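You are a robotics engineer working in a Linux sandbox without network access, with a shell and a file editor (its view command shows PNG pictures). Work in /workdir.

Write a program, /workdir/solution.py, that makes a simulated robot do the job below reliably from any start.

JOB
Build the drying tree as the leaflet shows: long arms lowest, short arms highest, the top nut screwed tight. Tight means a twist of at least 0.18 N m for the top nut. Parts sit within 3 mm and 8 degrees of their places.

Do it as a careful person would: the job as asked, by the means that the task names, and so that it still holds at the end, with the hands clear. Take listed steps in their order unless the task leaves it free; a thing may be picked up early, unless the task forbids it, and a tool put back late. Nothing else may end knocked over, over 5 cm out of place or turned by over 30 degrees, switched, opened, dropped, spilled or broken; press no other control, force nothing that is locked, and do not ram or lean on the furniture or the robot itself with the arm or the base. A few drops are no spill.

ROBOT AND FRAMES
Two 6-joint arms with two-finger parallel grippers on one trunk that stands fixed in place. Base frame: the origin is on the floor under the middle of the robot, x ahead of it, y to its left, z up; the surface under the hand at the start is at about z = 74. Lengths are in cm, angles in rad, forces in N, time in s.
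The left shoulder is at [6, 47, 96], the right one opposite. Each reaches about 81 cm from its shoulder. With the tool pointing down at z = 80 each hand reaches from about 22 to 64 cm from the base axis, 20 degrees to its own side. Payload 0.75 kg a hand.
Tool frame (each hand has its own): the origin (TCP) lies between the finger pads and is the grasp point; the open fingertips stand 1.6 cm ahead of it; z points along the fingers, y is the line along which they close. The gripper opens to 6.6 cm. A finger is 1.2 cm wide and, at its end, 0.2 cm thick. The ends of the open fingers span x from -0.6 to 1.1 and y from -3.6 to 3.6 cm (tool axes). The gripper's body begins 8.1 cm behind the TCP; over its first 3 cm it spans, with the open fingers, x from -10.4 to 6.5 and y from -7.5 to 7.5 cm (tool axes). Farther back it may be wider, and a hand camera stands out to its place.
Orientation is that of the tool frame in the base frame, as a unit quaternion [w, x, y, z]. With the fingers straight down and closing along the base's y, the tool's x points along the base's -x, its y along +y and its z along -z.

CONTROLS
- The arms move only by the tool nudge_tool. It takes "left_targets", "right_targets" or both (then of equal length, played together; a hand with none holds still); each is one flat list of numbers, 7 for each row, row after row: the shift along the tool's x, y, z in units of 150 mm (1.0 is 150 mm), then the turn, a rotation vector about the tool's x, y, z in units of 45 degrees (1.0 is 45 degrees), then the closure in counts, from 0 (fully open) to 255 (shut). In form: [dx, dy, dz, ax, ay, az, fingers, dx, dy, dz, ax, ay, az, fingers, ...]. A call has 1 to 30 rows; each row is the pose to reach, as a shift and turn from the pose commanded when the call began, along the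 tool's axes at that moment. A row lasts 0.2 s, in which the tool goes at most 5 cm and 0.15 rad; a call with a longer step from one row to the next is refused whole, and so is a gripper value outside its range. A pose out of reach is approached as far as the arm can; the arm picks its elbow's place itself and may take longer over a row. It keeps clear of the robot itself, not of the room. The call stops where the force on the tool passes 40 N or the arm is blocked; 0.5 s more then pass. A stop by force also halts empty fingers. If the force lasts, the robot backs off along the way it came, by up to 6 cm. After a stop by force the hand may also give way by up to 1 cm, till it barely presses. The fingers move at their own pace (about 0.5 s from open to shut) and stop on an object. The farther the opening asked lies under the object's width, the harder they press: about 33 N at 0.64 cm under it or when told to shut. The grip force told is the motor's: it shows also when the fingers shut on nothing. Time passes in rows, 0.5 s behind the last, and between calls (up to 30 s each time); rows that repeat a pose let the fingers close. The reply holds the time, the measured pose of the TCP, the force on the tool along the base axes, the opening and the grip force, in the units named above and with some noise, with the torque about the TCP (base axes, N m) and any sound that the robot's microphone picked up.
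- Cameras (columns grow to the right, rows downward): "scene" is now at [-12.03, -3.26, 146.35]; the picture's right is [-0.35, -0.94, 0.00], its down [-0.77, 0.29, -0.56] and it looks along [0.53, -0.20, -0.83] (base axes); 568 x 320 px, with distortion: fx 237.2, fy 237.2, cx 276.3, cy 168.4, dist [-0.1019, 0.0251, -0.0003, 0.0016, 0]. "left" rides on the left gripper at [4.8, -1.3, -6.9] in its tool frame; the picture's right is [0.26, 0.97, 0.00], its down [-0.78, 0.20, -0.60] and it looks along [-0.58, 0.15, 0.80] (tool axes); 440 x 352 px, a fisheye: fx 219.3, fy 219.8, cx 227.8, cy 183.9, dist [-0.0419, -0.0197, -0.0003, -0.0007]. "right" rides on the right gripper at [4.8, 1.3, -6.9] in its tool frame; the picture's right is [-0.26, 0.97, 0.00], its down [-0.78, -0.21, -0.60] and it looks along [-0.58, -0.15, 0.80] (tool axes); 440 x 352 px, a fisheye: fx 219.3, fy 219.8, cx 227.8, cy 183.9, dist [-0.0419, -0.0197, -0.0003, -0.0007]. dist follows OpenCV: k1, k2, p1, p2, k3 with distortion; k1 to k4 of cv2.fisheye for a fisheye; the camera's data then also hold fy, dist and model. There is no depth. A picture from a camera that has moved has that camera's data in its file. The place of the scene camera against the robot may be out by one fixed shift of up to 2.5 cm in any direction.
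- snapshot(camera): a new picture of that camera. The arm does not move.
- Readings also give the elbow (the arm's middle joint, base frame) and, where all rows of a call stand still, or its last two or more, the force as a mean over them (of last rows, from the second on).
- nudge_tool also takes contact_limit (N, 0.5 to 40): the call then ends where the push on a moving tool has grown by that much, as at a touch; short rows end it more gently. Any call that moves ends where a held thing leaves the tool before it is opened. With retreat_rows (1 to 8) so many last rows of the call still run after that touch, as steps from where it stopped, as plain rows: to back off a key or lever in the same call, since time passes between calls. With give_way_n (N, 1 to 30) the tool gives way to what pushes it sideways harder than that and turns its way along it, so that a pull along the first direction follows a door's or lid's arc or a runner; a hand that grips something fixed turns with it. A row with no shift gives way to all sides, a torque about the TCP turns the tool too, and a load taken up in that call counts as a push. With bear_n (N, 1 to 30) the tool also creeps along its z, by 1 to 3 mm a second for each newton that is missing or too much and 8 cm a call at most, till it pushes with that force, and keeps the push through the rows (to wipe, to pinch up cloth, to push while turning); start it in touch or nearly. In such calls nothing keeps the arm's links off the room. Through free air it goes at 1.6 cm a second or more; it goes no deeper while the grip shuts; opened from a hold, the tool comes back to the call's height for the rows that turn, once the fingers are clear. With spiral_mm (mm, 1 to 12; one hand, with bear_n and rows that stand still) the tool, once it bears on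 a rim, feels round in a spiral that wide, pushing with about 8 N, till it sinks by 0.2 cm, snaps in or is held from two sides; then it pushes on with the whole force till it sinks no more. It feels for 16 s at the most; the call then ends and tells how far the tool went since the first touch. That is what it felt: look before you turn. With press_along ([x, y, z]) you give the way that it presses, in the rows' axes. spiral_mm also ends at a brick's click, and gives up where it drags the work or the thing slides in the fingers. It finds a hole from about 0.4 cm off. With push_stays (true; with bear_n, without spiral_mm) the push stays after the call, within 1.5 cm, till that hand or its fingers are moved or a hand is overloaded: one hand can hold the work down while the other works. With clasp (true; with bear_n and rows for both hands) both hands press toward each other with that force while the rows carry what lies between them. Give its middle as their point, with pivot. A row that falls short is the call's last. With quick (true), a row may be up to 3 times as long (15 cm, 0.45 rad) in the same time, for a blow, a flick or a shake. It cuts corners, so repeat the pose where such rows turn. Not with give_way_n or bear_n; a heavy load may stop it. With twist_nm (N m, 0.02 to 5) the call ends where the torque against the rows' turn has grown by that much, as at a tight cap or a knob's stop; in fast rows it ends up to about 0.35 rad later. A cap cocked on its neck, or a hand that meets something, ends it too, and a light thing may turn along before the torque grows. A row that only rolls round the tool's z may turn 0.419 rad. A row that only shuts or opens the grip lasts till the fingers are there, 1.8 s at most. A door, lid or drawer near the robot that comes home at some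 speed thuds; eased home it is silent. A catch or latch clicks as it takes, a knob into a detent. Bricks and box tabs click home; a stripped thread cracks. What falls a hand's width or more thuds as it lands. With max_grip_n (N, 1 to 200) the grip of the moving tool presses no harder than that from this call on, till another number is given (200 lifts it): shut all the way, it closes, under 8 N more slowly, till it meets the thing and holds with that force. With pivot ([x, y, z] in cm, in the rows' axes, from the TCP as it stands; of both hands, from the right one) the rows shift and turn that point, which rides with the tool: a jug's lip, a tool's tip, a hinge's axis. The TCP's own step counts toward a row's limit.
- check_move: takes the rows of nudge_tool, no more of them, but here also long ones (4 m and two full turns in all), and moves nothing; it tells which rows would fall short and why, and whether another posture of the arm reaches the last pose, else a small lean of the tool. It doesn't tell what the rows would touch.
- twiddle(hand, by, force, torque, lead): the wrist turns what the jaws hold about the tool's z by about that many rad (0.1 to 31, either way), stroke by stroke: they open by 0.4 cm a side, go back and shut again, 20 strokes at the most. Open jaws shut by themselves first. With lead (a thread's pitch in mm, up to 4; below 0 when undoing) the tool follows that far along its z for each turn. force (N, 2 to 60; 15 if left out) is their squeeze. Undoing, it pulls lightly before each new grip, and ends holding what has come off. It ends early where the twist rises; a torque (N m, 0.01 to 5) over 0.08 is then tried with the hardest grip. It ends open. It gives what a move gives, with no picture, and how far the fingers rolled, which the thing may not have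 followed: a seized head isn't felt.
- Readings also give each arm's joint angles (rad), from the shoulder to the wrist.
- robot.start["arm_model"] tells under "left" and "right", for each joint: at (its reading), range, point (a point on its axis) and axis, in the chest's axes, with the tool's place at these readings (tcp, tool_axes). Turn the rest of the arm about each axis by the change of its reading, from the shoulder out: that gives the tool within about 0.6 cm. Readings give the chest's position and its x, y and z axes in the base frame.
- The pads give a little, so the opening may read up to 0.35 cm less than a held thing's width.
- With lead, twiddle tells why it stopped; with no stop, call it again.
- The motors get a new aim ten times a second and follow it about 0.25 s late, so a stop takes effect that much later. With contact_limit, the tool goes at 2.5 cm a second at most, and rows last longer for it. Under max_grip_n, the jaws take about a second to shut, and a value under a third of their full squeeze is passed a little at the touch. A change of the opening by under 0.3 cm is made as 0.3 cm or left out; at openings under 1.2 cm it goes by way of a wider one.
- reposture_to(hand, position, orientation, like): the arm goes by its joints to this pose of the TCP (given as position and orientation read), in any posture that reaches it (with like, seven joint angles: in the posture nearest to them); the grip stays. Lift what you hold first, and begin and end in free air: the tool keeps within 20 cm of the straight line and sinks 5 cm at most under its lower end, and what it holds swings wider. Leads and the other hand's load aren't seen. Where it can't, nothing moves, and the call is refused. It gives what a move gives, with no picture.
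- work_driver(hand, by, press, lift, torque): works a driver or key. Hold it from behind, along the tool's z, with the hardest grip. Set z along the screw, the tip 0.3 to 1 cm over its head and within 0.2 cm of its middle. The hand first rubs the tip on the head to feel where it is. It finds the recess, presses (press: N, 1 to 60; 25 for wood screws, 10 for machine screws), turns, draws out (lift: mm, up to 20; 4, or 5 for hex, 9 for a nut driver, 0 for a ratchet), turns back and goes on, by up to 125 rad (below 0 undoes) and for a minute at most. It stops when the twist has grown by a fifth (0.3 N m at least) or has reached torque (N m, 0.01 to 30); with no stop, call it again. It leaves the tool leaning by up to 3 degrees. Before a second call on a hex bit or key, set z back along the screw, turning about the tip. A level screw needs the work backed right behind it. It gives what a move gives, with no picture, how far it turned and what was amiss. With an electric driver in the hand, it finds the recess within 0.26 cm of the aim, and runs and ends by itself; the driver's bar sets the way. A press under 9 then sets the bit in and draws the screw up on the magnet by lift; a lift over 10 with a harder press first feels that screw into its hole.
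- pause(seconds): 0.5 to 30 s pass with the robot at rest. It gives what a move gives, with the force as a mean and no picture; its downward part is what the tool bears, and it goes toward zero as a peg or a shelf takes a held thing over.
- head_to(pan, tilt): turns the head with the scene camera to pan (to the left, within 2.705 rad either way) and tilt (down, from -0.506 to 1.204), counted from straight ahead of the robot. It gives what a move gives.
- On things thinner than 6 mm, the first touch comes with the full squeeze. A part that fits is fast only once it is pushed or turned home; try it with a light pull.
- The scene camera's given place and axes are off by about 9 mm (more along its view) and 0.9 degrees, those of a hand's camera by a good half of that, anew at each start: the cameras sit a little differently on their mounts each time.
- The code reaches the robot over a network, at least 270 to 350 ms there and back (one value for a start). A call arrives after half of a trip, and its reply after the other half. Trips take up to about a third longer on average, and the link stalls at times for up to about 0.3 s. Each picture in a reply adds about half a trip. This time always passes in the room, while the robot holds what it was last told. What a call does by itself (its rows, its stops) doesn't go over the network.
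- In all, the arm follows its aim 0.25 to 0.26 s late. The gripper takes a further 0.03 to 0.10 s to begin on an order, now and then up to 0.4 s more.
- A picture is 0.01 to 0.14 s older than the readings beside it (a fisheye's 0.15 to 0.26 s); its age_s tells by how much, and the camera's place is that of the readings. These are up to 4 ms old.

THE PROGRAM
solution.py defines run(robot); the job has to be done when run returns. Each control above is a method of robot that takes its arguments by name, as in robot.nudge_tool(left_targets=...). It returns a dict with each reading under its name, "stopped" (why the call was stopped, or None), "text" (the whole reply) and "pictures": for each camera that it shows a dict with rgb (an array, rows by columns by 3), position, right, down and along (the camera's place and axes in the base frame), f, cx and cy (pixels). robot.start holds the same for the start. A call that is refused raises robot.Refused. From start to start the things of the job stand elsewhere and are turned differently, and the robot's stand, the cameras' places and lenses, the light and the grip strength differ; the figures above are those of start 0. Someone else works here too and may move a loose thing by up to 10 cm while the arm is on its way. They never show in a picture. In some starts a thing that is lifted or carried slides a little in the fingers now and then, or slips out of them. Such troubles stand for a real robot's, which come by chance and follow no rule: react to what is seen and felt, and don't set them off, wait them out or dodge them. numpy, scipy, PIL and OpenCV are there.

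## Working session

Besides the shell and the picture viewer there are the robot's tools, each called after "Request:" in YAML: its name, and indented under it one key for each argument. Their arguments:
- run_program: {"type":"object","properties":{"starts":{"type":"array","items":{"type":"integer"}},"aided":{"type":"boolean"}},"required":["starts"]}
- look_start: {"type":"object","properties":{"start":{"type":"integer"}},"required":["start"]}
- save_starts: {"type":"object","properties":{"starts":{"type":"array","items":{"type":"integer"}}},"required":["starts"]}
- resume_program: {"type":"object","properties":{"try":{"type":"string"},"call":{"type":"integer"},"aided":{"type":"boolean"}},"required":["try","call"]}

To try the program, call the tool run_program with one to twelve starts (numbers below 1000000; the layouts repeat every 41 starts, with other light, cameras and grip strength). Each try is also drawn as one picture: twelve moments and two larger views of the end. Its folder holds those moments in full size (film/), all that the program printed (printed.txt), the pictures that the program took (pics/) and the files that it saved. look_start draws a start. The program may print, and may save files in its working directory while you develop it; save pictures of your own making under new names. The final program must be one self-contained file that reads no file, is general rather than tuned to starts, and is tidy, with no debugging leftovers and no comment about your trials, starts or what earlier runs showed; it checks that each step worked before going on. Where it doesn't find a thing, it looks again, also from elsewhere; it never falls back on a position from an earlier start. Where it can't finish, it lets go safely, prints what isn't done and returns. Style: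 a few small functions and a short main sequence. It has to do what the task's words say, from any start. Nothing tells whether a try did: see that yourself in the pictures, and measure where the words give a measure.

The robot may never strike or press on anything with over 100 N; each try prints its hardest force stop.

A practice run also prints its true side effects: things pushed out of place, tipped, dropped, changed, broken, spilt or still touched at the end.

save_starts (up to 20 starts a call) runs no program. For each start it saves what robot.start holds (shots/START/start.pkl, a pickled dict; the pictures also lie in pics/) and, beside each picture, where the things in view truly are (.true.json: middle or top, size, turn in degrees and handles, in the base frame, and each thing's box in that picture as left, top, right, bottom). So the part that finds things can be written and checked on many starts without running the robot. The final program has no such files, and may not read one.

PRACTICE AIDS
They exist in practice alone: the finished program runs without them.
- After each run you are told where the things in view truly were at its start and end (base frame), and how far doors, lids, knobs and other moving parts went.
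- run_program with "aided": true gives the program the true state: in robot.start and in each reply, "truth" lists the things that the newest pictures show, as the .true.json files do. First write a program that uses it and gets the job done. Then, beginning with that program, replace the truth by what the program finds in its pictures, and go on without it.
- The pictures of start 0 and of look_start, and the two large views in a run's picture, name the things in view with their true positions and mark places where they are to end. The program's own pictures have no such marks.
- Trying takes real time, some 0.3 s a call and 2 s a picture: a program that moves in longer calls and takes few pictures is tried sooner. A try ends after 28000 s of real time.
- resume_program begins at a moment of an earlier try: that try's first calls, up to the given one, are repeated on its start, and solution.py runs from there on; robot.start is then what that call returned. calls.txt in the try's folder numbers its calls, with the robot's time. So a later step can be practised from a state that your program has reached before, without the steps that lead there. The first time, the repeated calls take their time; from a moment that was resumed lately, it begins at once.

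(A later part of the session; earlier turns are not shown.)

```bash
cd /workdir && cat src/p8b_handling.py
```

```text
# ------------------------------------------------------------------ taking and passing a part

def lookalikes(part):
    """Moves after which most of a part's edges lie where they did."""
    slides = [pose((far, 0, 0)) for far in (-1.6, -0.8, 0.8, 1.6) if "arm" in part.kind]
    turns = [spin(2, k * np.pi / 8) for k in (-1, 1, 2) if part.shape.turns == 4]
    return [part.T @ move @ inverse(part.T) for move in slides + turns]


def find_near(scene, part, views, its_leeway):
    """Corrects a part's pose by some pictures from close by; the newest of them must show it, too."""
    guesses = [nudged(np.eye(4), part.middle, step) for step in scene.chance.multivariate_normal(np.zeros(6), its_leeway, 24)]
    best = refit([part], views, its_leeway, scene.parts, lookalikes(part), guesses)
    if best.share < 0.42 or not best.still_there:
        raise Lost(part, "is not where it was seen")
    part.T = best.parts[0].T


def close_views(scene, hand, spots, first, margin):
    """A picture of some spots, with two more from a little aside, or from far enough to see past the dish."""
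    far = 14 if hand.held and hand.held.kind == "dish" else 5
    asides = [hand.tool @ pose(step) for step in scene.chance.uniform((-far, -far, -4), (far, far, 1), (600, 3))]
    return [first] + look_over(scene, hand, spots + 0.2 * unit(first.eye - spots), 2, asides, [first], margin, apart=3)


def examine(scene, hand, part, its_leeway):
    """Corrects the pose of the part before a hand, by pictures from there and from aside; gives the pictures."""
    first = scene.look(hand)
    find_near(scene, part, [first], its_leeway)
    views = close_views(scene, hand, part.skin, first, 1.8)
    find_near(scene, part, views, its_leeway)
    return views


def squared(hold, grip):
    """The pose nearest to a hold in which the part lies flat between the pads."""
    return nudged(grip.hold, PAD, screw(pose(-PAD) @ hold @ inverse(grip.hold) @ pose(PAD)) * [1, 0, 1, 0, 1, 0])


def take(scene, hand, part, grip, its_leeway):
    """Looks at a part from close by, closes the jaws on it and checks that they hold it."""
    def before(far):
        posture = joints_for(hand.side, part.surfaced @ inverse(grip.hold))
        if Space(scene, hand, [part]).fitted(grip.width + SPARE).clearance(posture) < -0.3:
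            raise NoWay(f"the {part.kind} cannot be taken as it lies now")
        return backed(part.T @ inverse(grip.hold), far)

    if hand.closure:
        hand.jaws(OPEN, max_grip_n=200)
    travel(scene, hand, joints_for(hand.side, before(4.5)))
    views = examine(scene, hand, part, its_leeway)
    if length(gap(hand.tool, before(4.5)) * [1, 1, 1, 8, 8, 8]) > 2:
        travel(scene, hand, joints_for(hand.side, before(4.5)), 1.2)
    hand.closure = 255 * max(1 - (grip.width + SPARE) / OPEN, 0)
    hand.glide(before(2.4), speed=0.6)
    find_near(scene, part, views + [scene.look(hand)], its_leeway)
    hand.glide(before(1.0), speed=0.6)
    if hand.settle(before(0) @ pose(PAD), pose(PAD)):
        hand.jaws(0)
    if abs(hand.width + 0.09 - grip.width) > min(0.1 + 0.06 * grip.width, 0.3):
        hand.jaws(grip.width + SPARE)
        hand.glide(backed(hand.tool, 4), speed=1)
        raise Lost(part, "was missed by the jaws")
    hand.held, hand.grip, hand.hold = part, grip, squared(inverse(hand.tool) @ part.T, grip)


def let_go(hand, spare=1.0, far=3.5):
    """Opens the jaws a little and draws back."""
    hand.held = None
    hand.relax()
    hand.jaws(hand.grip.width + spare)
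    hand.glide(backed(hand.tool, far), speed=0.8)


def take_from_table(scene, hand, part, grip):
    scene.tries.update([(part, hand), (part, hand, grip)])
    park(scene, hand.fellow)
    take(scene, hand, part, grip, leeway((0.8, 0.8, 0.25), (0.02, 0.02, 0.1)))


def check_hold(scene, hand, views):
    """Measures how the part sits in the jaws, if the pictures show that."""
    part = Part(hand.held.kind, squared(hand.hold, hand.grip))
    about_pads = tied([part], PAD, leeway((0.25, 0.03, 0.25), (0, 0.1, 0.005)), 0.3)
    guesses = [nudged(np.eye(4), PAD, step) for step in scene.chance.normal(0, (0.5, 0, 0.5, 0, 0.25, 0), (25, 6))]
    best = refit([part], [view.inside for view in views], about_pads, (), lookalikes(part) * ("arm" in part.kind), guesses, doubt=6.5)
    hand.hold = (best.parts[0] if best.share > 0.42 else part).T
    hand.held.T = hand.tool @ hand.hold


def best_meeting(scene, giver, work):
    """The giver's posture and the other hand's grip for an easy handover after which the least work is left."""
    taker, part = giver.fellow, giver.held
    wanted = [grip for grip in grips(part.kind) if work(grip) < HOPELESS and room_between(giver, giver.hold, giver.width, grip) > 0.8]
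    for _, group in itertools.groupby(sorted(wanted, key=work), lambda grip: work(grip) // HANDOVER):
        if ways := list(itertools.islice(meetings(scene, giver, list(group)), 50)):
            return min(ways, key=lambda way: way[0] + work(way[2]) + scene.tries[part, taker, way[2]])[1:]


def hand_over(scene, giver, work):
    """Passes the held part to the other hand; tells whether it did."""
    taker, part = giver.fellow, giver.held
    for _ in range(3):
        park(scene, taker)
        check_hold(scene, giver, [scene.look(giver)])
        posture, grip = best_meeting(scene, giver, work) or (None, None)
        if grip is None:
            break
        scene.tries[part, taker, grip] += 1
        try:
            travel(scene, giver, posture)
            check_hold(scene, giver, [scene.look(giver)])
            take(scene, taker, part, grip, leeway(0.5, 0.03))
        except (Lost, NoWay):
            if not giver.held:
                raise
            continue
        let_go(giver, SPARE)
        park(scene, giver)
        return True
    return False


# ------------------------------------------------------------------ fitting a part onto another

SEARCH = [(0, 0)] * 2 + [0.1 * np.sqrt(1 + 0.7 * k) * spin(2, 2.4 * k)[:2, 0] for k in range(30)]


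def places_on(base, kind):
    """Where a part belongs on its base, in every way that it fits; the nut belongs where its thread takes."""
    if "arm" in kind:
        return HOLES
    height = {"dish": 1.2, "hub": 7.5, "nut": 10.3}.get(kind, 3.0 if base.kind == "foot" else 9.5)
    count = SHAPES[kind].turns or 12
    return [pose((0, 0, height), (0, 0, ("post" in kind) * np.pi / 4 + 2 * np.pi * k / count)) for k in range(count)]


def mouths_of(base, kind):
    """How high over its place a part meets each rim that it has to pass, the highest first."""
    tops = base.shape.high[::-1, -1] - places_on(base, kind)[0][2, 3]
    return [1.8] if "arm" in kind else list(tops[tops > 0.5])


def stem_at(scene, seat):
    """The parts of the tree's stem that are next to a point."""
    return [part for part in scene.tree if "arm" not in part.kind and Bulk([part]).distance(seat[None]) < 2]


def stem_views(scene, hand, seat, first):
    """Pictures of the stem round a seat."""
    spots = np.vstack([part.skin for part in stem_at(scene, seat)])
    return close_views(scene, hand, spots[(length(spots[:, :2] - seat[:2]) < 3.5) & (spots[:, 2] > seat[2] - 0.45)], first, 1.1)


def measure_stem(scene, hand, base, place, views):
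    """Corrects the tree's pose by some pictures of the stem round a place."""
    seat = (base.T @ place)[:3, 3]
    group, others = stem_at(scene, seat), [part for part in scene.parts if part is not hand.held]
    best = refit(group, views, tied(group, seat, leeway((0.6, 0.6, 0.3), (0.025, 0.025, 0.05))), others,
                 lookalikes(base) * (base.kind == "foot"), map(pose, scene.chance.normal(0, (1, 1, 0), (16, 3))))
    if best.share < 0.4:
        raise Lost(base, "is not where it was seen")
    moved = pose((best.parts[group.index(base)].T @ place)[:3, 3] - seat)
    for part in scene.tree:
        part.T = best.parts[group.index(part)].T if part in group else moved @ part.T


def line_up(scene, hand, base, place, mouth):
    """Takes the held part over its place, and measures it and its base."""
    travel(scene, hand, joints_for(hand.side, raised(base.T @ place @ inverse(hand.hold), mouth + 1.5)))
    view = scene.look(hand)
    check_hold(scene, hand, [view])
    view.clear = view.inside.without([Part(hand.held.kind, hand.hold)]).clear
    views = stem_views(scene, hand, (base.T @ place)[:3, 3], view)
    measure_stem(scene, hand, base, place, views)
    check_hold(scene, hand, views)
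    travel(scene, hand, joints_for(hand.side, raised(base.T @ place @ inverse(hand.hold), mouth + 1.2)), 0.6)


def height_over(goal, hand):
    return (inverse(goal) @ hand.held.T)[2, 3]


def peck(hand, aim):
    """Lifts the held part clear of a rim, sets it straight and lowers it onto an aim; gives where it stops, seen from there."""
    for lead in 0.013 + 0.005 * np.arange(6):
        if height_over(aim, hand) < 0.3:
            hand.dip(aim, hand.hold, -0.45, lead)
    if length(gap(hand.held.T, aim)[3:5]) > 0.045:
        hand.glide(aim @ pose((0, 0, 0.6)), hand.hold, speed=0.3)
    hand.dip(aim, hand.hold, 0.7, wiggle=0.04)
    return (inverse(aim) @ hand.held.T)[:3, 3]


def slide(hand, goal, wiggles=(0, 0.05, 0.05)):
    """Lowers the held part along the goal's axis; where it sticks, it is wiggled and pushed harder."""
    stalls = 0
    while stalls < 3 and (left := height_over(goal, hand)) > (0.08 if stalls == 0 else -0.3):
        aside = (inverse(goal) @ hand.held.T)[:2, 3] / 2
        to = goal @ pose((*aside, max(left - 0.7, -0.2 if stalls == 0 else left - 0.3)))
        aims = [hand.reachable(hand.toward(to @ spin(2, wiggles[stalls] * way) @ inverse(hand.hold)))
                for way in ((0, 1, 1, 0, -1, -1, 0, 0.5, -0.5, 0, 0) if stalls else (0, 0, 0))]
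        lead = FRICTION * np.tanh((aims[-1] - hand.q) / 0.003) + hand.effort(-UP * (1 + 2.5 * stalls), hand.hold)
        hand.play([(hand.q + aims[0]) / 2 + lead] + [aim + lead for aim in aims], pressing=True)
        stalls = stalls + 1 if left - height_over(goal, hand) < 0.1 else 0


def sinks(hand, mouth, level):
    """Urges the held part on where it has begun to drop over a rim; tells whether it gets below a level."""
    here = (inverse(mouth) @ hand.held.T)[:3, 3]
    hand.dip(mouth @ pose(here), hand.hold, 0.5, wiggle=0.04)
    if height_over(mouth, hand) > level:
        slide(hand, mouth @ pose((*here[:2], level - 0.2)), (0, 0.05, 0.11))
    return height_over(mouth, hand) < level


def thread(hand, mouth):
    """Pecks about with the held part till it drops over a rim; tells whether it did."""
    hand.glide(mouth @ pose((0, 0, 0.6)), hand.hold, speed=0.3)
    heights, level, strays = [], -0.95, 0
    if hand.held.kind == "nut":  # it drops so little that the stud's tip has to be felt first
        heights.append(peck(hand, mouth @ pose((0, 0.6, 0)))[2])
        level = heights[0] - 0.36
    for aside in SEARCH[:32 if hand.held.kind == "dish" else 14]:
        rim = np.clip(np.percentile(heights or [0.1], 75), -0.5, 0.5)
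        *astray, height = peck(hand, mouth @ pose((*aside, rim)))
        if height < -0.18 and sinks(hand, mouth, level):
            return length(gap(mouth, hand.held.T)[:2]) < 0.75
        heights.append(rim + height)
        strays += length(astray) > 0.6 or height > 0.6
        if strays > 2:
            break
    return False


def height_left(scene, part, base, place, views):
    """How high a part that was let go sits over its place, measured against the stem; and how well it is borne out there."""
    seat = (base.T @ place)[:3, 3]
    group = [part, *stem_at(scene, seat)]
    together = tied(group, seat, leeway(0.3, 0.03))
    together[:6, :6] += tied([part], seat, leeway((0.01, 0.01, 0.3), 0.03))
    trials = [Trial(group, [base.T @ place @ pose((0, 0, height)), *(other.T for other in group[1:])], views, together, scene.parts, reach)
              for height, reach in ((0, 4), (0, 9), (0.6, 9), (1.4, 9), (2.4, 9))]
    best = max(trials, key=lambda trial: trial.merit + 3 * (trial in trials[:2]))
    part.T = best.parts[0].T
    return (inverse(best.parts[group.index(base)].T @ place) @ part.T)[2, 3], best.shares[0]


def push_home(scene, hand, base, place):
    """Slides the held part down to its place and lets go; if it sits higher then, it is taken again. Tells whether it is home."""
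    part = hand.held
    for _ in range(2):
        slide(hand, base.T @ place)
        *astray, felt = (inverse(base.T @ place) @ part.T)[:3, 3]
        if length(astray) > 0.9 and felt > 0.6:
            break
        let_go(hand)
        views = [scene.look(hand)]
        seen, share = height_left(scene, part, base, place, views)
        if abs(seen) > 0.17 or share < 0.55:
            views = stem_views(scene, hand, (base.T @ place)[:3, 3], views[0])
            if share < 0.55:
                measure_stem(scene, hand, base, place, views)
            seen, share = height_left(scene, part, base, place, views)
        if share < 0.4 or seen < -0.5:
            raise Lost(part, "has not stayed on the tree")
        if min(seen, np.average([seen, felt], weights=[len(views), 1.5])) < 0.26:
            return True
        take(scene, hand, part, hand.grip, leeway(0.15, 0.02))
    return False


def put_on(scene, hand, base, place):
    """Fits the held part and tells whether that worked; if it is still in the hand, it is lifted clear again."""
    mouths = mouths_of(base, hand.held.kind)
    line_up(scene, hand, base, place, mouths[0])
    try:
        if not all(thread(hand, base.T @ place @ pose((0, 0, mouth))) for mouth in mouths):
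            return False
        if hand.held.kind != "nut":
            return push_home(scene, hand, base, place)
        stroke(hand)
        let_go(hand, OPEN, OVER_NUT)
        return True
    finally:
        if hand.held:
            hand.glide(raised(hand.held.T, mouths[0] + 1.3 - height_over(base.T @ place, hand)), hand.hold, speed=0.3)


# ------------------------------------------------------------------ screwing the nut down

STROKE = 2.0  # the wrist rolls so far to either side
OVER_NUT = 1.7  # the hand lifts so far to roll back
TIGHT = 0.37  # N m; less the wrist's friction, this is still well over the twist that is asked for


def stroke(hand):
    """Turns the nut with a light grip as far as the wrist goes; tells whether it ran free."""
    hand.held = None
    hand.jaws(0, max_grip_n=10)
    return hand.width > 3 and hand.roll(np.clip(STROKE - hand.rolled, 0.1, 2 * STROKE), twist_nm=0.12)


def tighten(hand):
    """Turns the nut with a firm grip, in small steps; tells whether it has come tight."""
    hand.jaws(0, max_grip_n=200)
    twists = [0]
    while len(twists) < 70 and min(twists[-2:]) < TIGHT and hand.width > 3:
        hand.roll(0.015)
        twists.append(hand.twist)
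    return min(twists[-2:]) >= TIGHT and hand.width > 3


def reach_round(scene, hand, nut, margin):
    """Sets the open jaws round the nut's knob, rolled back for a stroke; tells whether they got there."""
    def pads(height):
        x, y, _ = nut.middle - hand.shoulder
        return looking(carry(nut.T, 2.6 * UP) + height * UP, np.arctan2(y, x) + STROKE)

    travel(scene, hand, hand.toward(pads(OVER_NUT) @ pose(-PAD)), margin)
    find_near(scene, nut, [scene.look(hand)], leeway((0.8, 0.8, 0.15), 0.02))
    hand.glide(pads(1.3), pose(PAD))
    hand.glide(pads(0.5), pose(PAD))
    return hand.settle(pads(0), pose(PAD))


def screw_down(scene):
    """Runs the nut down its thread, stroke by stroke, and tightens it when it has met the hub."""
    nut, hub, free = scene.tree[-1], scene.tree[-6], True
    hand = scene.nearest_hand(nut)
    for count in range(24):
        if reach_round(scene, hand, nut, 1.2 if count else 2):
            down = not free and (count > 11 or (inverse(hub.T) @ nut.T)[2, 3] < 2.3)
            scene.tight = down and tighten(hand)
            free = not scene.tight and stroke(hand)
        let_go(hand, OPEN, OVER_NUT)
        if scene.tight:
            return
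    raise Trouble("the nut does not come tight")
```

```bash
cd /workdir && cat src/p8c_planning.py src/p9_main.py
```

```text
# ------------------------------------------------------------------ planning the tree and the room for it

HANDOVER, HOPELESS = 2.0, 9.0  # the strain of passing a part on, and of having to put it down again
SLACK = 0.35  # how much of the planned margins a part's true seat in the jaws may use up


def seating(tree, kind):
    """The part of a tree that the next one of a kind goes onto, and the places on it that are still free."""
    base = [part for part in tree if part.kind in (["hub"] if "arm" in kind else ["foot", "post", "top post"])][-1]
    return base, [place for place in places_on(base, kind)
                  if all(length(gap(part.T, base.T @ place)[:3]) > 1 for part in tree if part.kind == kind)]


def completed(tree):
    """The tree as it will be."""
    tree = list(tree)
    for kind in ORDER[len(tree):]:
        base, places = seating(tree, kind)
        tree.append(Part(kind, base.T @ places[0]))
    return tree


def handy(hand, part, foot):
    """Whether a hand is near enough to the foot to fit a part; an arm it can always pass on."""
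    return "arm" in part.kind or length((foot.T[:3, 3] - hand.shoulder)[:2]) < {"nut": 49, "dish": 69}.get(part.kind, 62)


def lifting_room(scene, part):
    """For some ways to lift a part straight up if no other lay about: the hand, and the balls that it passes through."""
    if getattr(part, "lifted_from", None) is not part.T:
        ways, part.lifted_from, part.rooms = pickings(scene.imagined(without=scene.loose), part), part.T, []
        for hand in scene.hands:
            own = [grip for _, its_hand, grip in ways if its_hand is hand]
            for grip in own[:6] + own[6::len(own) // 18 + 1]:
                T = part.T @ inverse(grip.hold)
                tools = [backed(T, 4.5), *(raised(T, height) for height in (0, 4, 8, 12))]
                balls = [hand.balls(joints_for(hand.side, tool), min(grip.width + SPARE, OPEN)) for tool in tools]
                part.rooms.append((hand, np.vstack([np.r_[some[:-14:2], some[-14:-3]] for some in balls])))
    return part.rooms


def shut_in(scene, parts, tree):
    """Those of some parts that a tree would keep from being lifted straight up by a hand that can use them."""
    bulk = Bulk(tree)

    def free(part):
        rising = np.vstack([part.skin[::2] + height * UP for height in np.arange(0, 16, 1.5)])
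        return bulk.distance(rising).min() > 0.7 and any(
            handy(hand, part, tree[0]) and (bulk.distance(room[:, :3]) - room[:, 3]).min() > 1.1 for hand, room in part.rooms)

    return [part for part in parts if lifting_room(scene, part) and not free(part)]


def next_places(scene, kind):
    """The base for the next part of a kind, and those places on it that shut in the fewest of its fellows."""
    built = scene.planned[:ORDER.index(kind, len(scene.tree))]
    base, places = seating(built, kind)
    if "arm" in kind and base in scene.tree:
        fellows = [part for part in scene.loose if part.kind == kind]
        harm = [len(shut_in(scene, fellows, built + [Part(kind, base.T @ place)])) for place in places]
        places = [place for place, count in zip(places, harm) if count == min(harm)]
    return base, places


def fitting(scene, hand, kind, seat, grip, hold, slack=0.0):
    """The strain of fitting a part that is held so on a seat (a base and places), and the easiest of those places."""
    base, places = seat
    goals = [base.T @ place for place in places]
    total, k = placing(Space(scene, hand, [hand.fellow.held], NOTHING), grip, hold, goals, mouths_of(base, kind)[0], slack)
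    return (total if grip.fits else np.inf), places[k]


def fitting_grips(scene, kind):
    """For each hand the grips with which it can fit the next part of a kind, easiest first, with their strain."""
    seat, found = next_places(scene, kind), {}
    for hand in scene.hands:
        strains = [(grip, fitting(scene, hand, kind, seat, grip, grip.hold)[0]) for grip in grips(kind) if grip.fits]
        found[hand] = dict(sorted((pair for pair in strains if pair[1] < np.inf), key=lambda pair: pair[1]))
    return found


def rating(scene, kind):
    """A function that tells how much work is left once a hand has a part of this kind in some grip."""
    usable = fitting_grips(scene, kind)

    @cache
    def ranking(hand, passes):
        return sorted((grip for grip in grips(kind) if work(hand, grip, passes) < HOPELESS), key=lambda grip: work(hand, grip, passes))

    @cache
    def work(hand, grip, passes=2 * ("arm" in kind)):
        if grip in usable[hand] or not passes:
            return usable[hand].get(grip, HOPELESS + 12 * max(0.72 + grip.hold[2, 2], 0))  # it is easiest to stand up from above
        return next((HANDOVER + work(hand.fellow, taken, passes - 1) for taken in ranking(hand.fellow, passes - 1)
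                     if room_between(hand, grip.hold, grip.width, taken) > 1.3), HOPELESS)

    return work


# ------------------------------------------------------------------ moving loose parts

def covered(scene, part):
    rising = np.vstack([part.skin + height * UP for height in np.arange(0.7, 4, 0.7)])
    return Bulk([other for other in scene.parts if other is not part]).distance(rising).min() < -0.2


def liftings(scene, parts, work=lambda hand, grip: 0):
    """The ways to lift one of some parts, best first; a way that has been tried counts as worse."""
    ways = [(total + work(hand, grip) + scene.tries[part, hand, grip] + 0.5 * scene.tries[part, hand], hand, part, grip)
            for part in parts if not covered(scene, part) for total, hand, grip in pickings(scene, part)]
    return sorted(ways, key=lambda way: way[0])


def lift(scene, ways, parts):
    """Picks a part up in the best of some ways; if there is none, picks up what is in the way of the parts."""
    if not ways:
        others = [part for part in scene.loose if part.kind != "foot" and part not in parts]
        near = sorted(others, key=lambda part: Bulk(parts).distance(part.skin).min())[:5]
        groups = [[part] for part in near] + [near[:count] for count in range(2, 6)]
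        ways = next(filter(None, (liftings(scene.imagined(without=group), parts) and liftings(scene, group) for group in groups)), [])
    if not ways:
        raise NoWay(f"no hand can get at the {parts[0].kind}")
    _, hand, part, grip = ways[0]
    take_from_table(scene, hand, part, grip)
    hand.glide(raised(hand.tool, 3.5), speed=0.8)


def free_spots(scene, hand):
    """Places for the held part that the hand reaches, clear of all things and of the planned tree: (strain, part there)."""
    kind, chance, space = hand.held.kind, scene.chance, Space(scene, hand, other=NOTHING)
    empty, planned, ways = space.fitted(hand.width + SPARE), Bulk(scene.planned), rests(kind)
    for _ in range(4000):
        part = Part(kind, pose(chance.uniform((26, -58, 0), (64, 58, 0)), chance.uniform(-np.pi, np.pi) * UP) @ ways[chance.integers(len(ways))])
        T, skin = part.T @ inverse(hand.hold), part.skin
        if hand.room(joints_for(hand.side, T)) > 0.08 and skin[:, 0].min() > 25 and abs(skin[:, 1]).max() < 59:
            room = min(space.bulk.distance(skin).min(), planned.distance(skin).min(), space.gaps(layer(0, skin), table=False).min())
            if room > 2 and (total := strain(empty, (T, backed(T, 3.5), raised(T, 3)), (0.05, 0.7, 0.7))) < np.inf:
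                fallen = "arm" not in kind and part.T[2, 2] < 0.9
                yield total + 0.25 * max(7 - room, 0) + 0.01 * length(part.middle - hand.held.middle) + 5 * fallen, part


def best_spot(scene, hand):
    """Where the held part is out of the way and easy to fetch when its turn comes, or else easy for the other hand to move on."""
    kind, work = hand.held.kind, rating(scene, hand.held.kind)
    stage = scene.planned[:len(ORDER) - 1 - ORDER[::-1].index(kind)]
    now, then = scene.imagined(without=[hand.held]), scene.imagined(stage[len(scene.tree):], [hand.held])

    def fetching(part):
        later = not shut_in(then, [part], stage)
        return 5 * (not later) + min([way[0] for way in liftings(then if later else now, [part], work)], default=20)

    spots = sorted(itertools.islice(free_spots(scene, hand), 200), key=lambda spot: spot[0])
    across = sorted(spots, key=lambda spot: spot[0] + 0.2 * length(spot[1].middle - hand.fellow.shoulder))
    outside = itertools.islice((spot for spot in spots[:60] if not shut_in(then, [spot[1]], stage)), 10)
    if not spots:
        raise NoWay(f"there is no room to put the {kind} down")
    return min([*outside, *across[:8]], key=lambda spot: spot[0] + fetching(spot[1]))[1].T


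def set_down(scene, hand):
    """Puts the held part on the table."""
    part = hand.held
    park(scene, hand.fellow)
    check_hold(scene, hand, [scene.look(hand)])
    goal = raised(best_spot(scene, hand), 0.05)
    travel(scene, hand, joints_for(hand.side, raised(goal, 3) @ inverse(hand.hold)))
    check_hold(scene, hand, [scene.look(hand)])
    hand.glide(raised(goal, 0.6), hand.hold)
    hand.settle(goal, hand.hold)
    let_go(hand, SPARE)
    part.T = raised(goal, -0.05)


def clear_away(scene, in_the_way):
    """Sets parts aside for as long as a function names some that are in the way; none is moved more than thrice."""
    while parts := [part for part in in_the_way() if scene.tries[part] < 3]:
        ways = sorted(liftings(scene, parts), key=lambda way: not handy(way[1], way[2], scene.planned[0]))
        scene.tries.update([ways[0][2]] if ways else parts)
        with suppress(NoWay):
            lift(scene, ways, parts)
        if scene.holder:
            set_down(scene, scene.holder)


def fetch(scene, kind):
    """Gets a part of this kind into a hand that can fit it; those that the tree would shut in come first."""
    for _ in range(10):
        hand = scene.holder
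        if hand is None:
            parts, work = [part for part in scene.loose if part.kind == kind], rating(scene, kind)
            if not parts:
                raise Trouble(f"no {kind} has been found")
            lift(scene, liftings(scene, shut_in(scene, parts, scene.planned), work) or liftings(scene, parts, work), parts)
        elif hand.held.kind != kind:
            set_down(scene, hand)
        elif fitting(scene, hand, kind, next_places(scene, kind), hand.grip, hand.hold, SLACK)[0] < np.inf:
            return hand
        elif not ("arm" in kind and hand_over(scene, hand, partial(rating(scene, kind), hand.fellow))):
            set_down(scene, hand)
    raise Trouble(f"the {kind} cannot be taken so that it can be fitted")


# ------------------------------------------------------------------ the foot's site

REACH = 46.5  # how far from its shoulder a hand can turn the nut on the finished tree


def off_site(foot, site):
    """The shift and the turn that take the foot to a site; an eighth of a turn more or less serves as well."""
    x, y, *_, turn = gap(foot.T, site)
    return np.array([x, y, 0, 0, 0, (turn + np.pi / 8) % (np.pi / 4) - np.pi / 8])


def way_to(foot, site):
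    """The foot at some points of the straight way to a site."""
    way = off_site(foot, site)
    return [Part("foot", nudged(foot.T, foot.T[:3, 3], way * share)) for share in np.linspace(1, 0, int(length(way[:2]) / 3) + 1, False)]


def on_the_way(scene, way):
    """The loose parts that the foot, or the hand on it, would meet on a way."""
    bulk = Bulk(way)
    return [part for part in scene.loose
            if part.kind != "foot" and bulk.distance(part.skin).min() < (2 if "post" in part.kind else 0.8)]


def choose_site(scene, foot):
    """Where the foot is to stand: within a hand's reach for the nut, no arm pointing at its shoulder, little to clear away."""
    sites, space = [], Space(scene.imagined(without=scene.parts), scene.hands[0], other=NOTHING)
    for hand, far, bearing in itertools.product(scene.hands, (REACH, REACH - 1.5, REACH - 3), np.arange(0.3, 1.1, 0.025)):
        bearing *= MIRROR[hand.side][1, 1]
        place = hand.shoulder[:2] + far * spin(2, bearing)[:2, 0]
        for yaw in bearing + np.array([1, 3]) * np.pi / 8:
            turn = (yaw - screw(foot.T)[5] + np.pi / 4) % (np.pi / 2) - np.pi / 4
            site = pose((*place, TABLE), (screw(foot.T)[5] + turn) * UP)
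            way = way_to(foot, site)
            if place[0] > 30.5 and space.gaps(np.array([(*part.T[:2, 3], TABLE + 1, 8) for part in way]), table=False).min() > 0.5:
                sites.append((0.04 * length(place - foot.T[:2, 3]) + 0.7 * abs(turn)
                              + 0.12 * length(place - hand.fellow.shoulder[:2]) + 2 * (hand.side == "left"), site))
    best = (np.inf, None)
    for cost, site in sorted(sites, key=lambda pair: pair[0]):
        if cost < best[0]:
            tree, others = completed([Part("foot", site)]), [part for part in scene.loose if part.kind not in ("foot", "dish")]
            early = [part for part in others if part.kind == "long arm"]
            moved = {*on_the_way(scene, way_to(foot, site)), *shut_in(scene, early, tree[:4]),
                     *shut_in(scene, [part for part in others if part not in early], tree)}
            best = min(best, (cost + sum(3 if "arm" in part.kind and part.T[2, 2] > 0.9 else 1 for part in moved), site),
                       key=lambda pair: pair[0])
    if best[1] is None:
        raise NoWay("the foot cannot be slid to within reach")
    return best[1]


def drag(scene, foot, goal):
    """Slides the foot, which is too heavy to carry, by its collar; the jaws close along the way that it goes."""
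    way, ways = gap(foot.T, goal), []
    for total, hand, grip in pickings(scene, foot):
        start, end = foot.T @ inverse(grip.hold), goal @ inverse(grip.hold)
        total += strain(Space(scene, hand, [foot], NOTHING).fitted(grip.width + SPARE), (end, backed(end, 3.5)), (0.05, 0.7))
        if total < np.inf and abs(joints_for(hand.side, start) - joints_for(hand.side, end)).max() < 1.5:
            ways.append((total + 3 * abs(start[:3, 0] @ unit(way[:3])) + 0.3 * scene.tries[foot, hand, grip], hand, grip))
    if not ways:
        raise NoWay("no hand can slide the foot")
    _, hand, grip = min(ways, key=lambda way: way[0])
    take_from_table(scene, hand, foot, grip)
    start, pull = foot.T, 4 * UP + 3 * unit(way[:3])
    way = gap(start, goal) * [1, 1, 1, 1, 1, 1.6]  # the pads slip on the collar as they turn it
    for share in [*np.linspace(0, 1, int(max(length(way[:3]) / 1.3, abs(way[5]) / 0.1)) + 2)[1:], 1, 1, 1]:
        to = nudged(start, start[:3, 3], way * share)
        aim = joints_for(hand.side, to @ inverse(hand.hold))
        aim += FRICTION * np.sign(aim - hand.q) + hand.effort(pull, hand.hold)
        hand.play(np.linspace(hand.q + hand.lead, aim, 6)[1:], pressing=True)
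        miss = gap(foot.T, to)[:3] * [1, 1, 0]
        pull = (pull + miss).clip(-16, 16)
        if share == 1 and length(miss) < 0.4:
            break
    let_go(hand, SPARE)
    foot.T = pose((*foot.T[:2, 3], TABLE), screw(foot.T)[5] * UP)
    examine(scene, hand, foot, leeway((0.6, 0.6, 0.2), (0.005, 0.005, 0.3)))


# ------------------------------------------------------------------ the job

def place_foot(scene):
    foot = next((part for part in scene.parts if part.kind == "foot"), None)
    if foot is None:
        raise Trouble("no foot has been found")
    site = choose_site(scene, foot)
    way = way_to(foot, site)
    scene.planned = completed([Part("foot", site)]) + way
    clear_away(scene, lambda: on_the_way(scene, way))
    if on_the_way(scene, way):
        raise Trouble("no room can be made for the foot")
    for _ in range(10):
        miss = off_site(foot, site)
        drag(scene, foot, nudged(foot.T, foot.T[:3, 3], miss / np.ceil(length(miss) / 8)))
        miss = off_site(foot, site)
        if length(miss[:2]) < 0.9 and abs(miss[5]) < 0.19:
            return scene.tree.append(foot)
    raise Trouble("the foot does not come to its site")


def add_part(scene, kind):
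    """Makes room for the next part, fetches it and fits it."""
    scene.planned = completed(scene.tree)
    stage = scene.planned[:ORDER.index(kind) + 4 if "arm" in kind else len(scene.tree) + 1]
    clear_away(scene, lambda: shut_in(scene, [part for part in scene.loose if part.kind != kind], stage))
    for attempt in range(6):
        if attempt % 2 == 0 and scene.holder:
            set_down(scene, scene.holder)
        hand = fetch(scene, kind)
        part, (base, places) = hand.held, next_places(scene, kind)
        place = fitting(scene, hand, kind, (base, places), hand.grip, hand.hold, SLACK)[1]
        if put_on(scene, hand, base, place):
            part.T = base.T @ place
            return scene.tree.append(part)
    raise Trouble(f"the {kind} does not go onto the {base.kind}")


def find_on_tree(scene, kind):
    """Looks whether a missing part of the next kind sits in its place after all."""
    base, places = seating(scene.tree, kind)
    hand, spots = scene.nearest_hand(base), np.array([carry(base.T @ place, 0.5 * UP) for place in places])
    for view in look_over(scene, hand, spots, 1, facing(scene, hand, spots, (14, 20), (0.4, 1.2))):
        views = stem_views(scene, hand, spots[0] - 0.5 * UP, view)
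        measure_stem(scene, hand, base, places[0], views)
        for place in places[:4]:
            part = Part(kind, base.T @ place)
            height, share = height_left(scene, part, base, place, views)
            if share > 0.5:
                scene.parts.append(part)
                return scene.tree.extend([part] if height < 0.3 else [])


def recover(scene, trouble):
    """Empties the hands and looks at how things stand now; a part that fell, was lost twice or was left on the tree is sought anew."""
    if isinstance(trouble, Lost):
        scene.tries[trouble.part, Lost] += 1 + isinstance(trouble, Dropped)
    for part in scene.loose:
        if scene.tries[part, Lost] > 1 or Bulk(scene.tree).distance(part.T[None, :3, 3]) < 1.5:
            scene.parts.remove(part)
    while scene.holder:
        set_down(scene, scene.holder)
    look_again(scene, trouble.part.middle if isinstance(trouble, Lost) else None)
    if 0 < len(scene.tree) < len(ORDER) and ORDER[len(scene.tree)] in missing(scene.parts):
        find_on_tree(scene, ORDER[len(scene.tree)])
    if len(scene.tree) == 1:  # the bare foot may have left its site
        scene.tree.clear()


def build(scene):
    """The leaflet's next step, tried again after each trouble."""
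    trouble = None
    for _ in range(8):
        try:
            if trouble:
                recover(scene, trouble)
            if not scene.tree:
                place_foot(scene)
            return add_part(scene, ORDER[len(scene.tree)]) if len(scene.tree) < len(ORDER) else screw_down(scene)
        except Trouble as new:
            trouble = new
    raise trouble


def withdraw(scene):
    """Puts down what the hands hold and takes them clear."""
    for hand in scene.hands:
        with suppress(Trouble):
            if hand.held:
                set_down(scene, hand)
        with suppress(Trouble):
            hand.held = None
            hand.jaws(OPEN)
            park(scene, hand)


def run(robot):
    scene = Scene(robot)
    try:
        survey(scene)
        while not scene.tight:
            build(scene)
    except Trouble as trouble:
        print(f"Not finished: {trouble}. Still to do: {', '.join([*ORDER[len(scene.tree):], 'tightening the nut'])}.")
    withdraw(scene)
```

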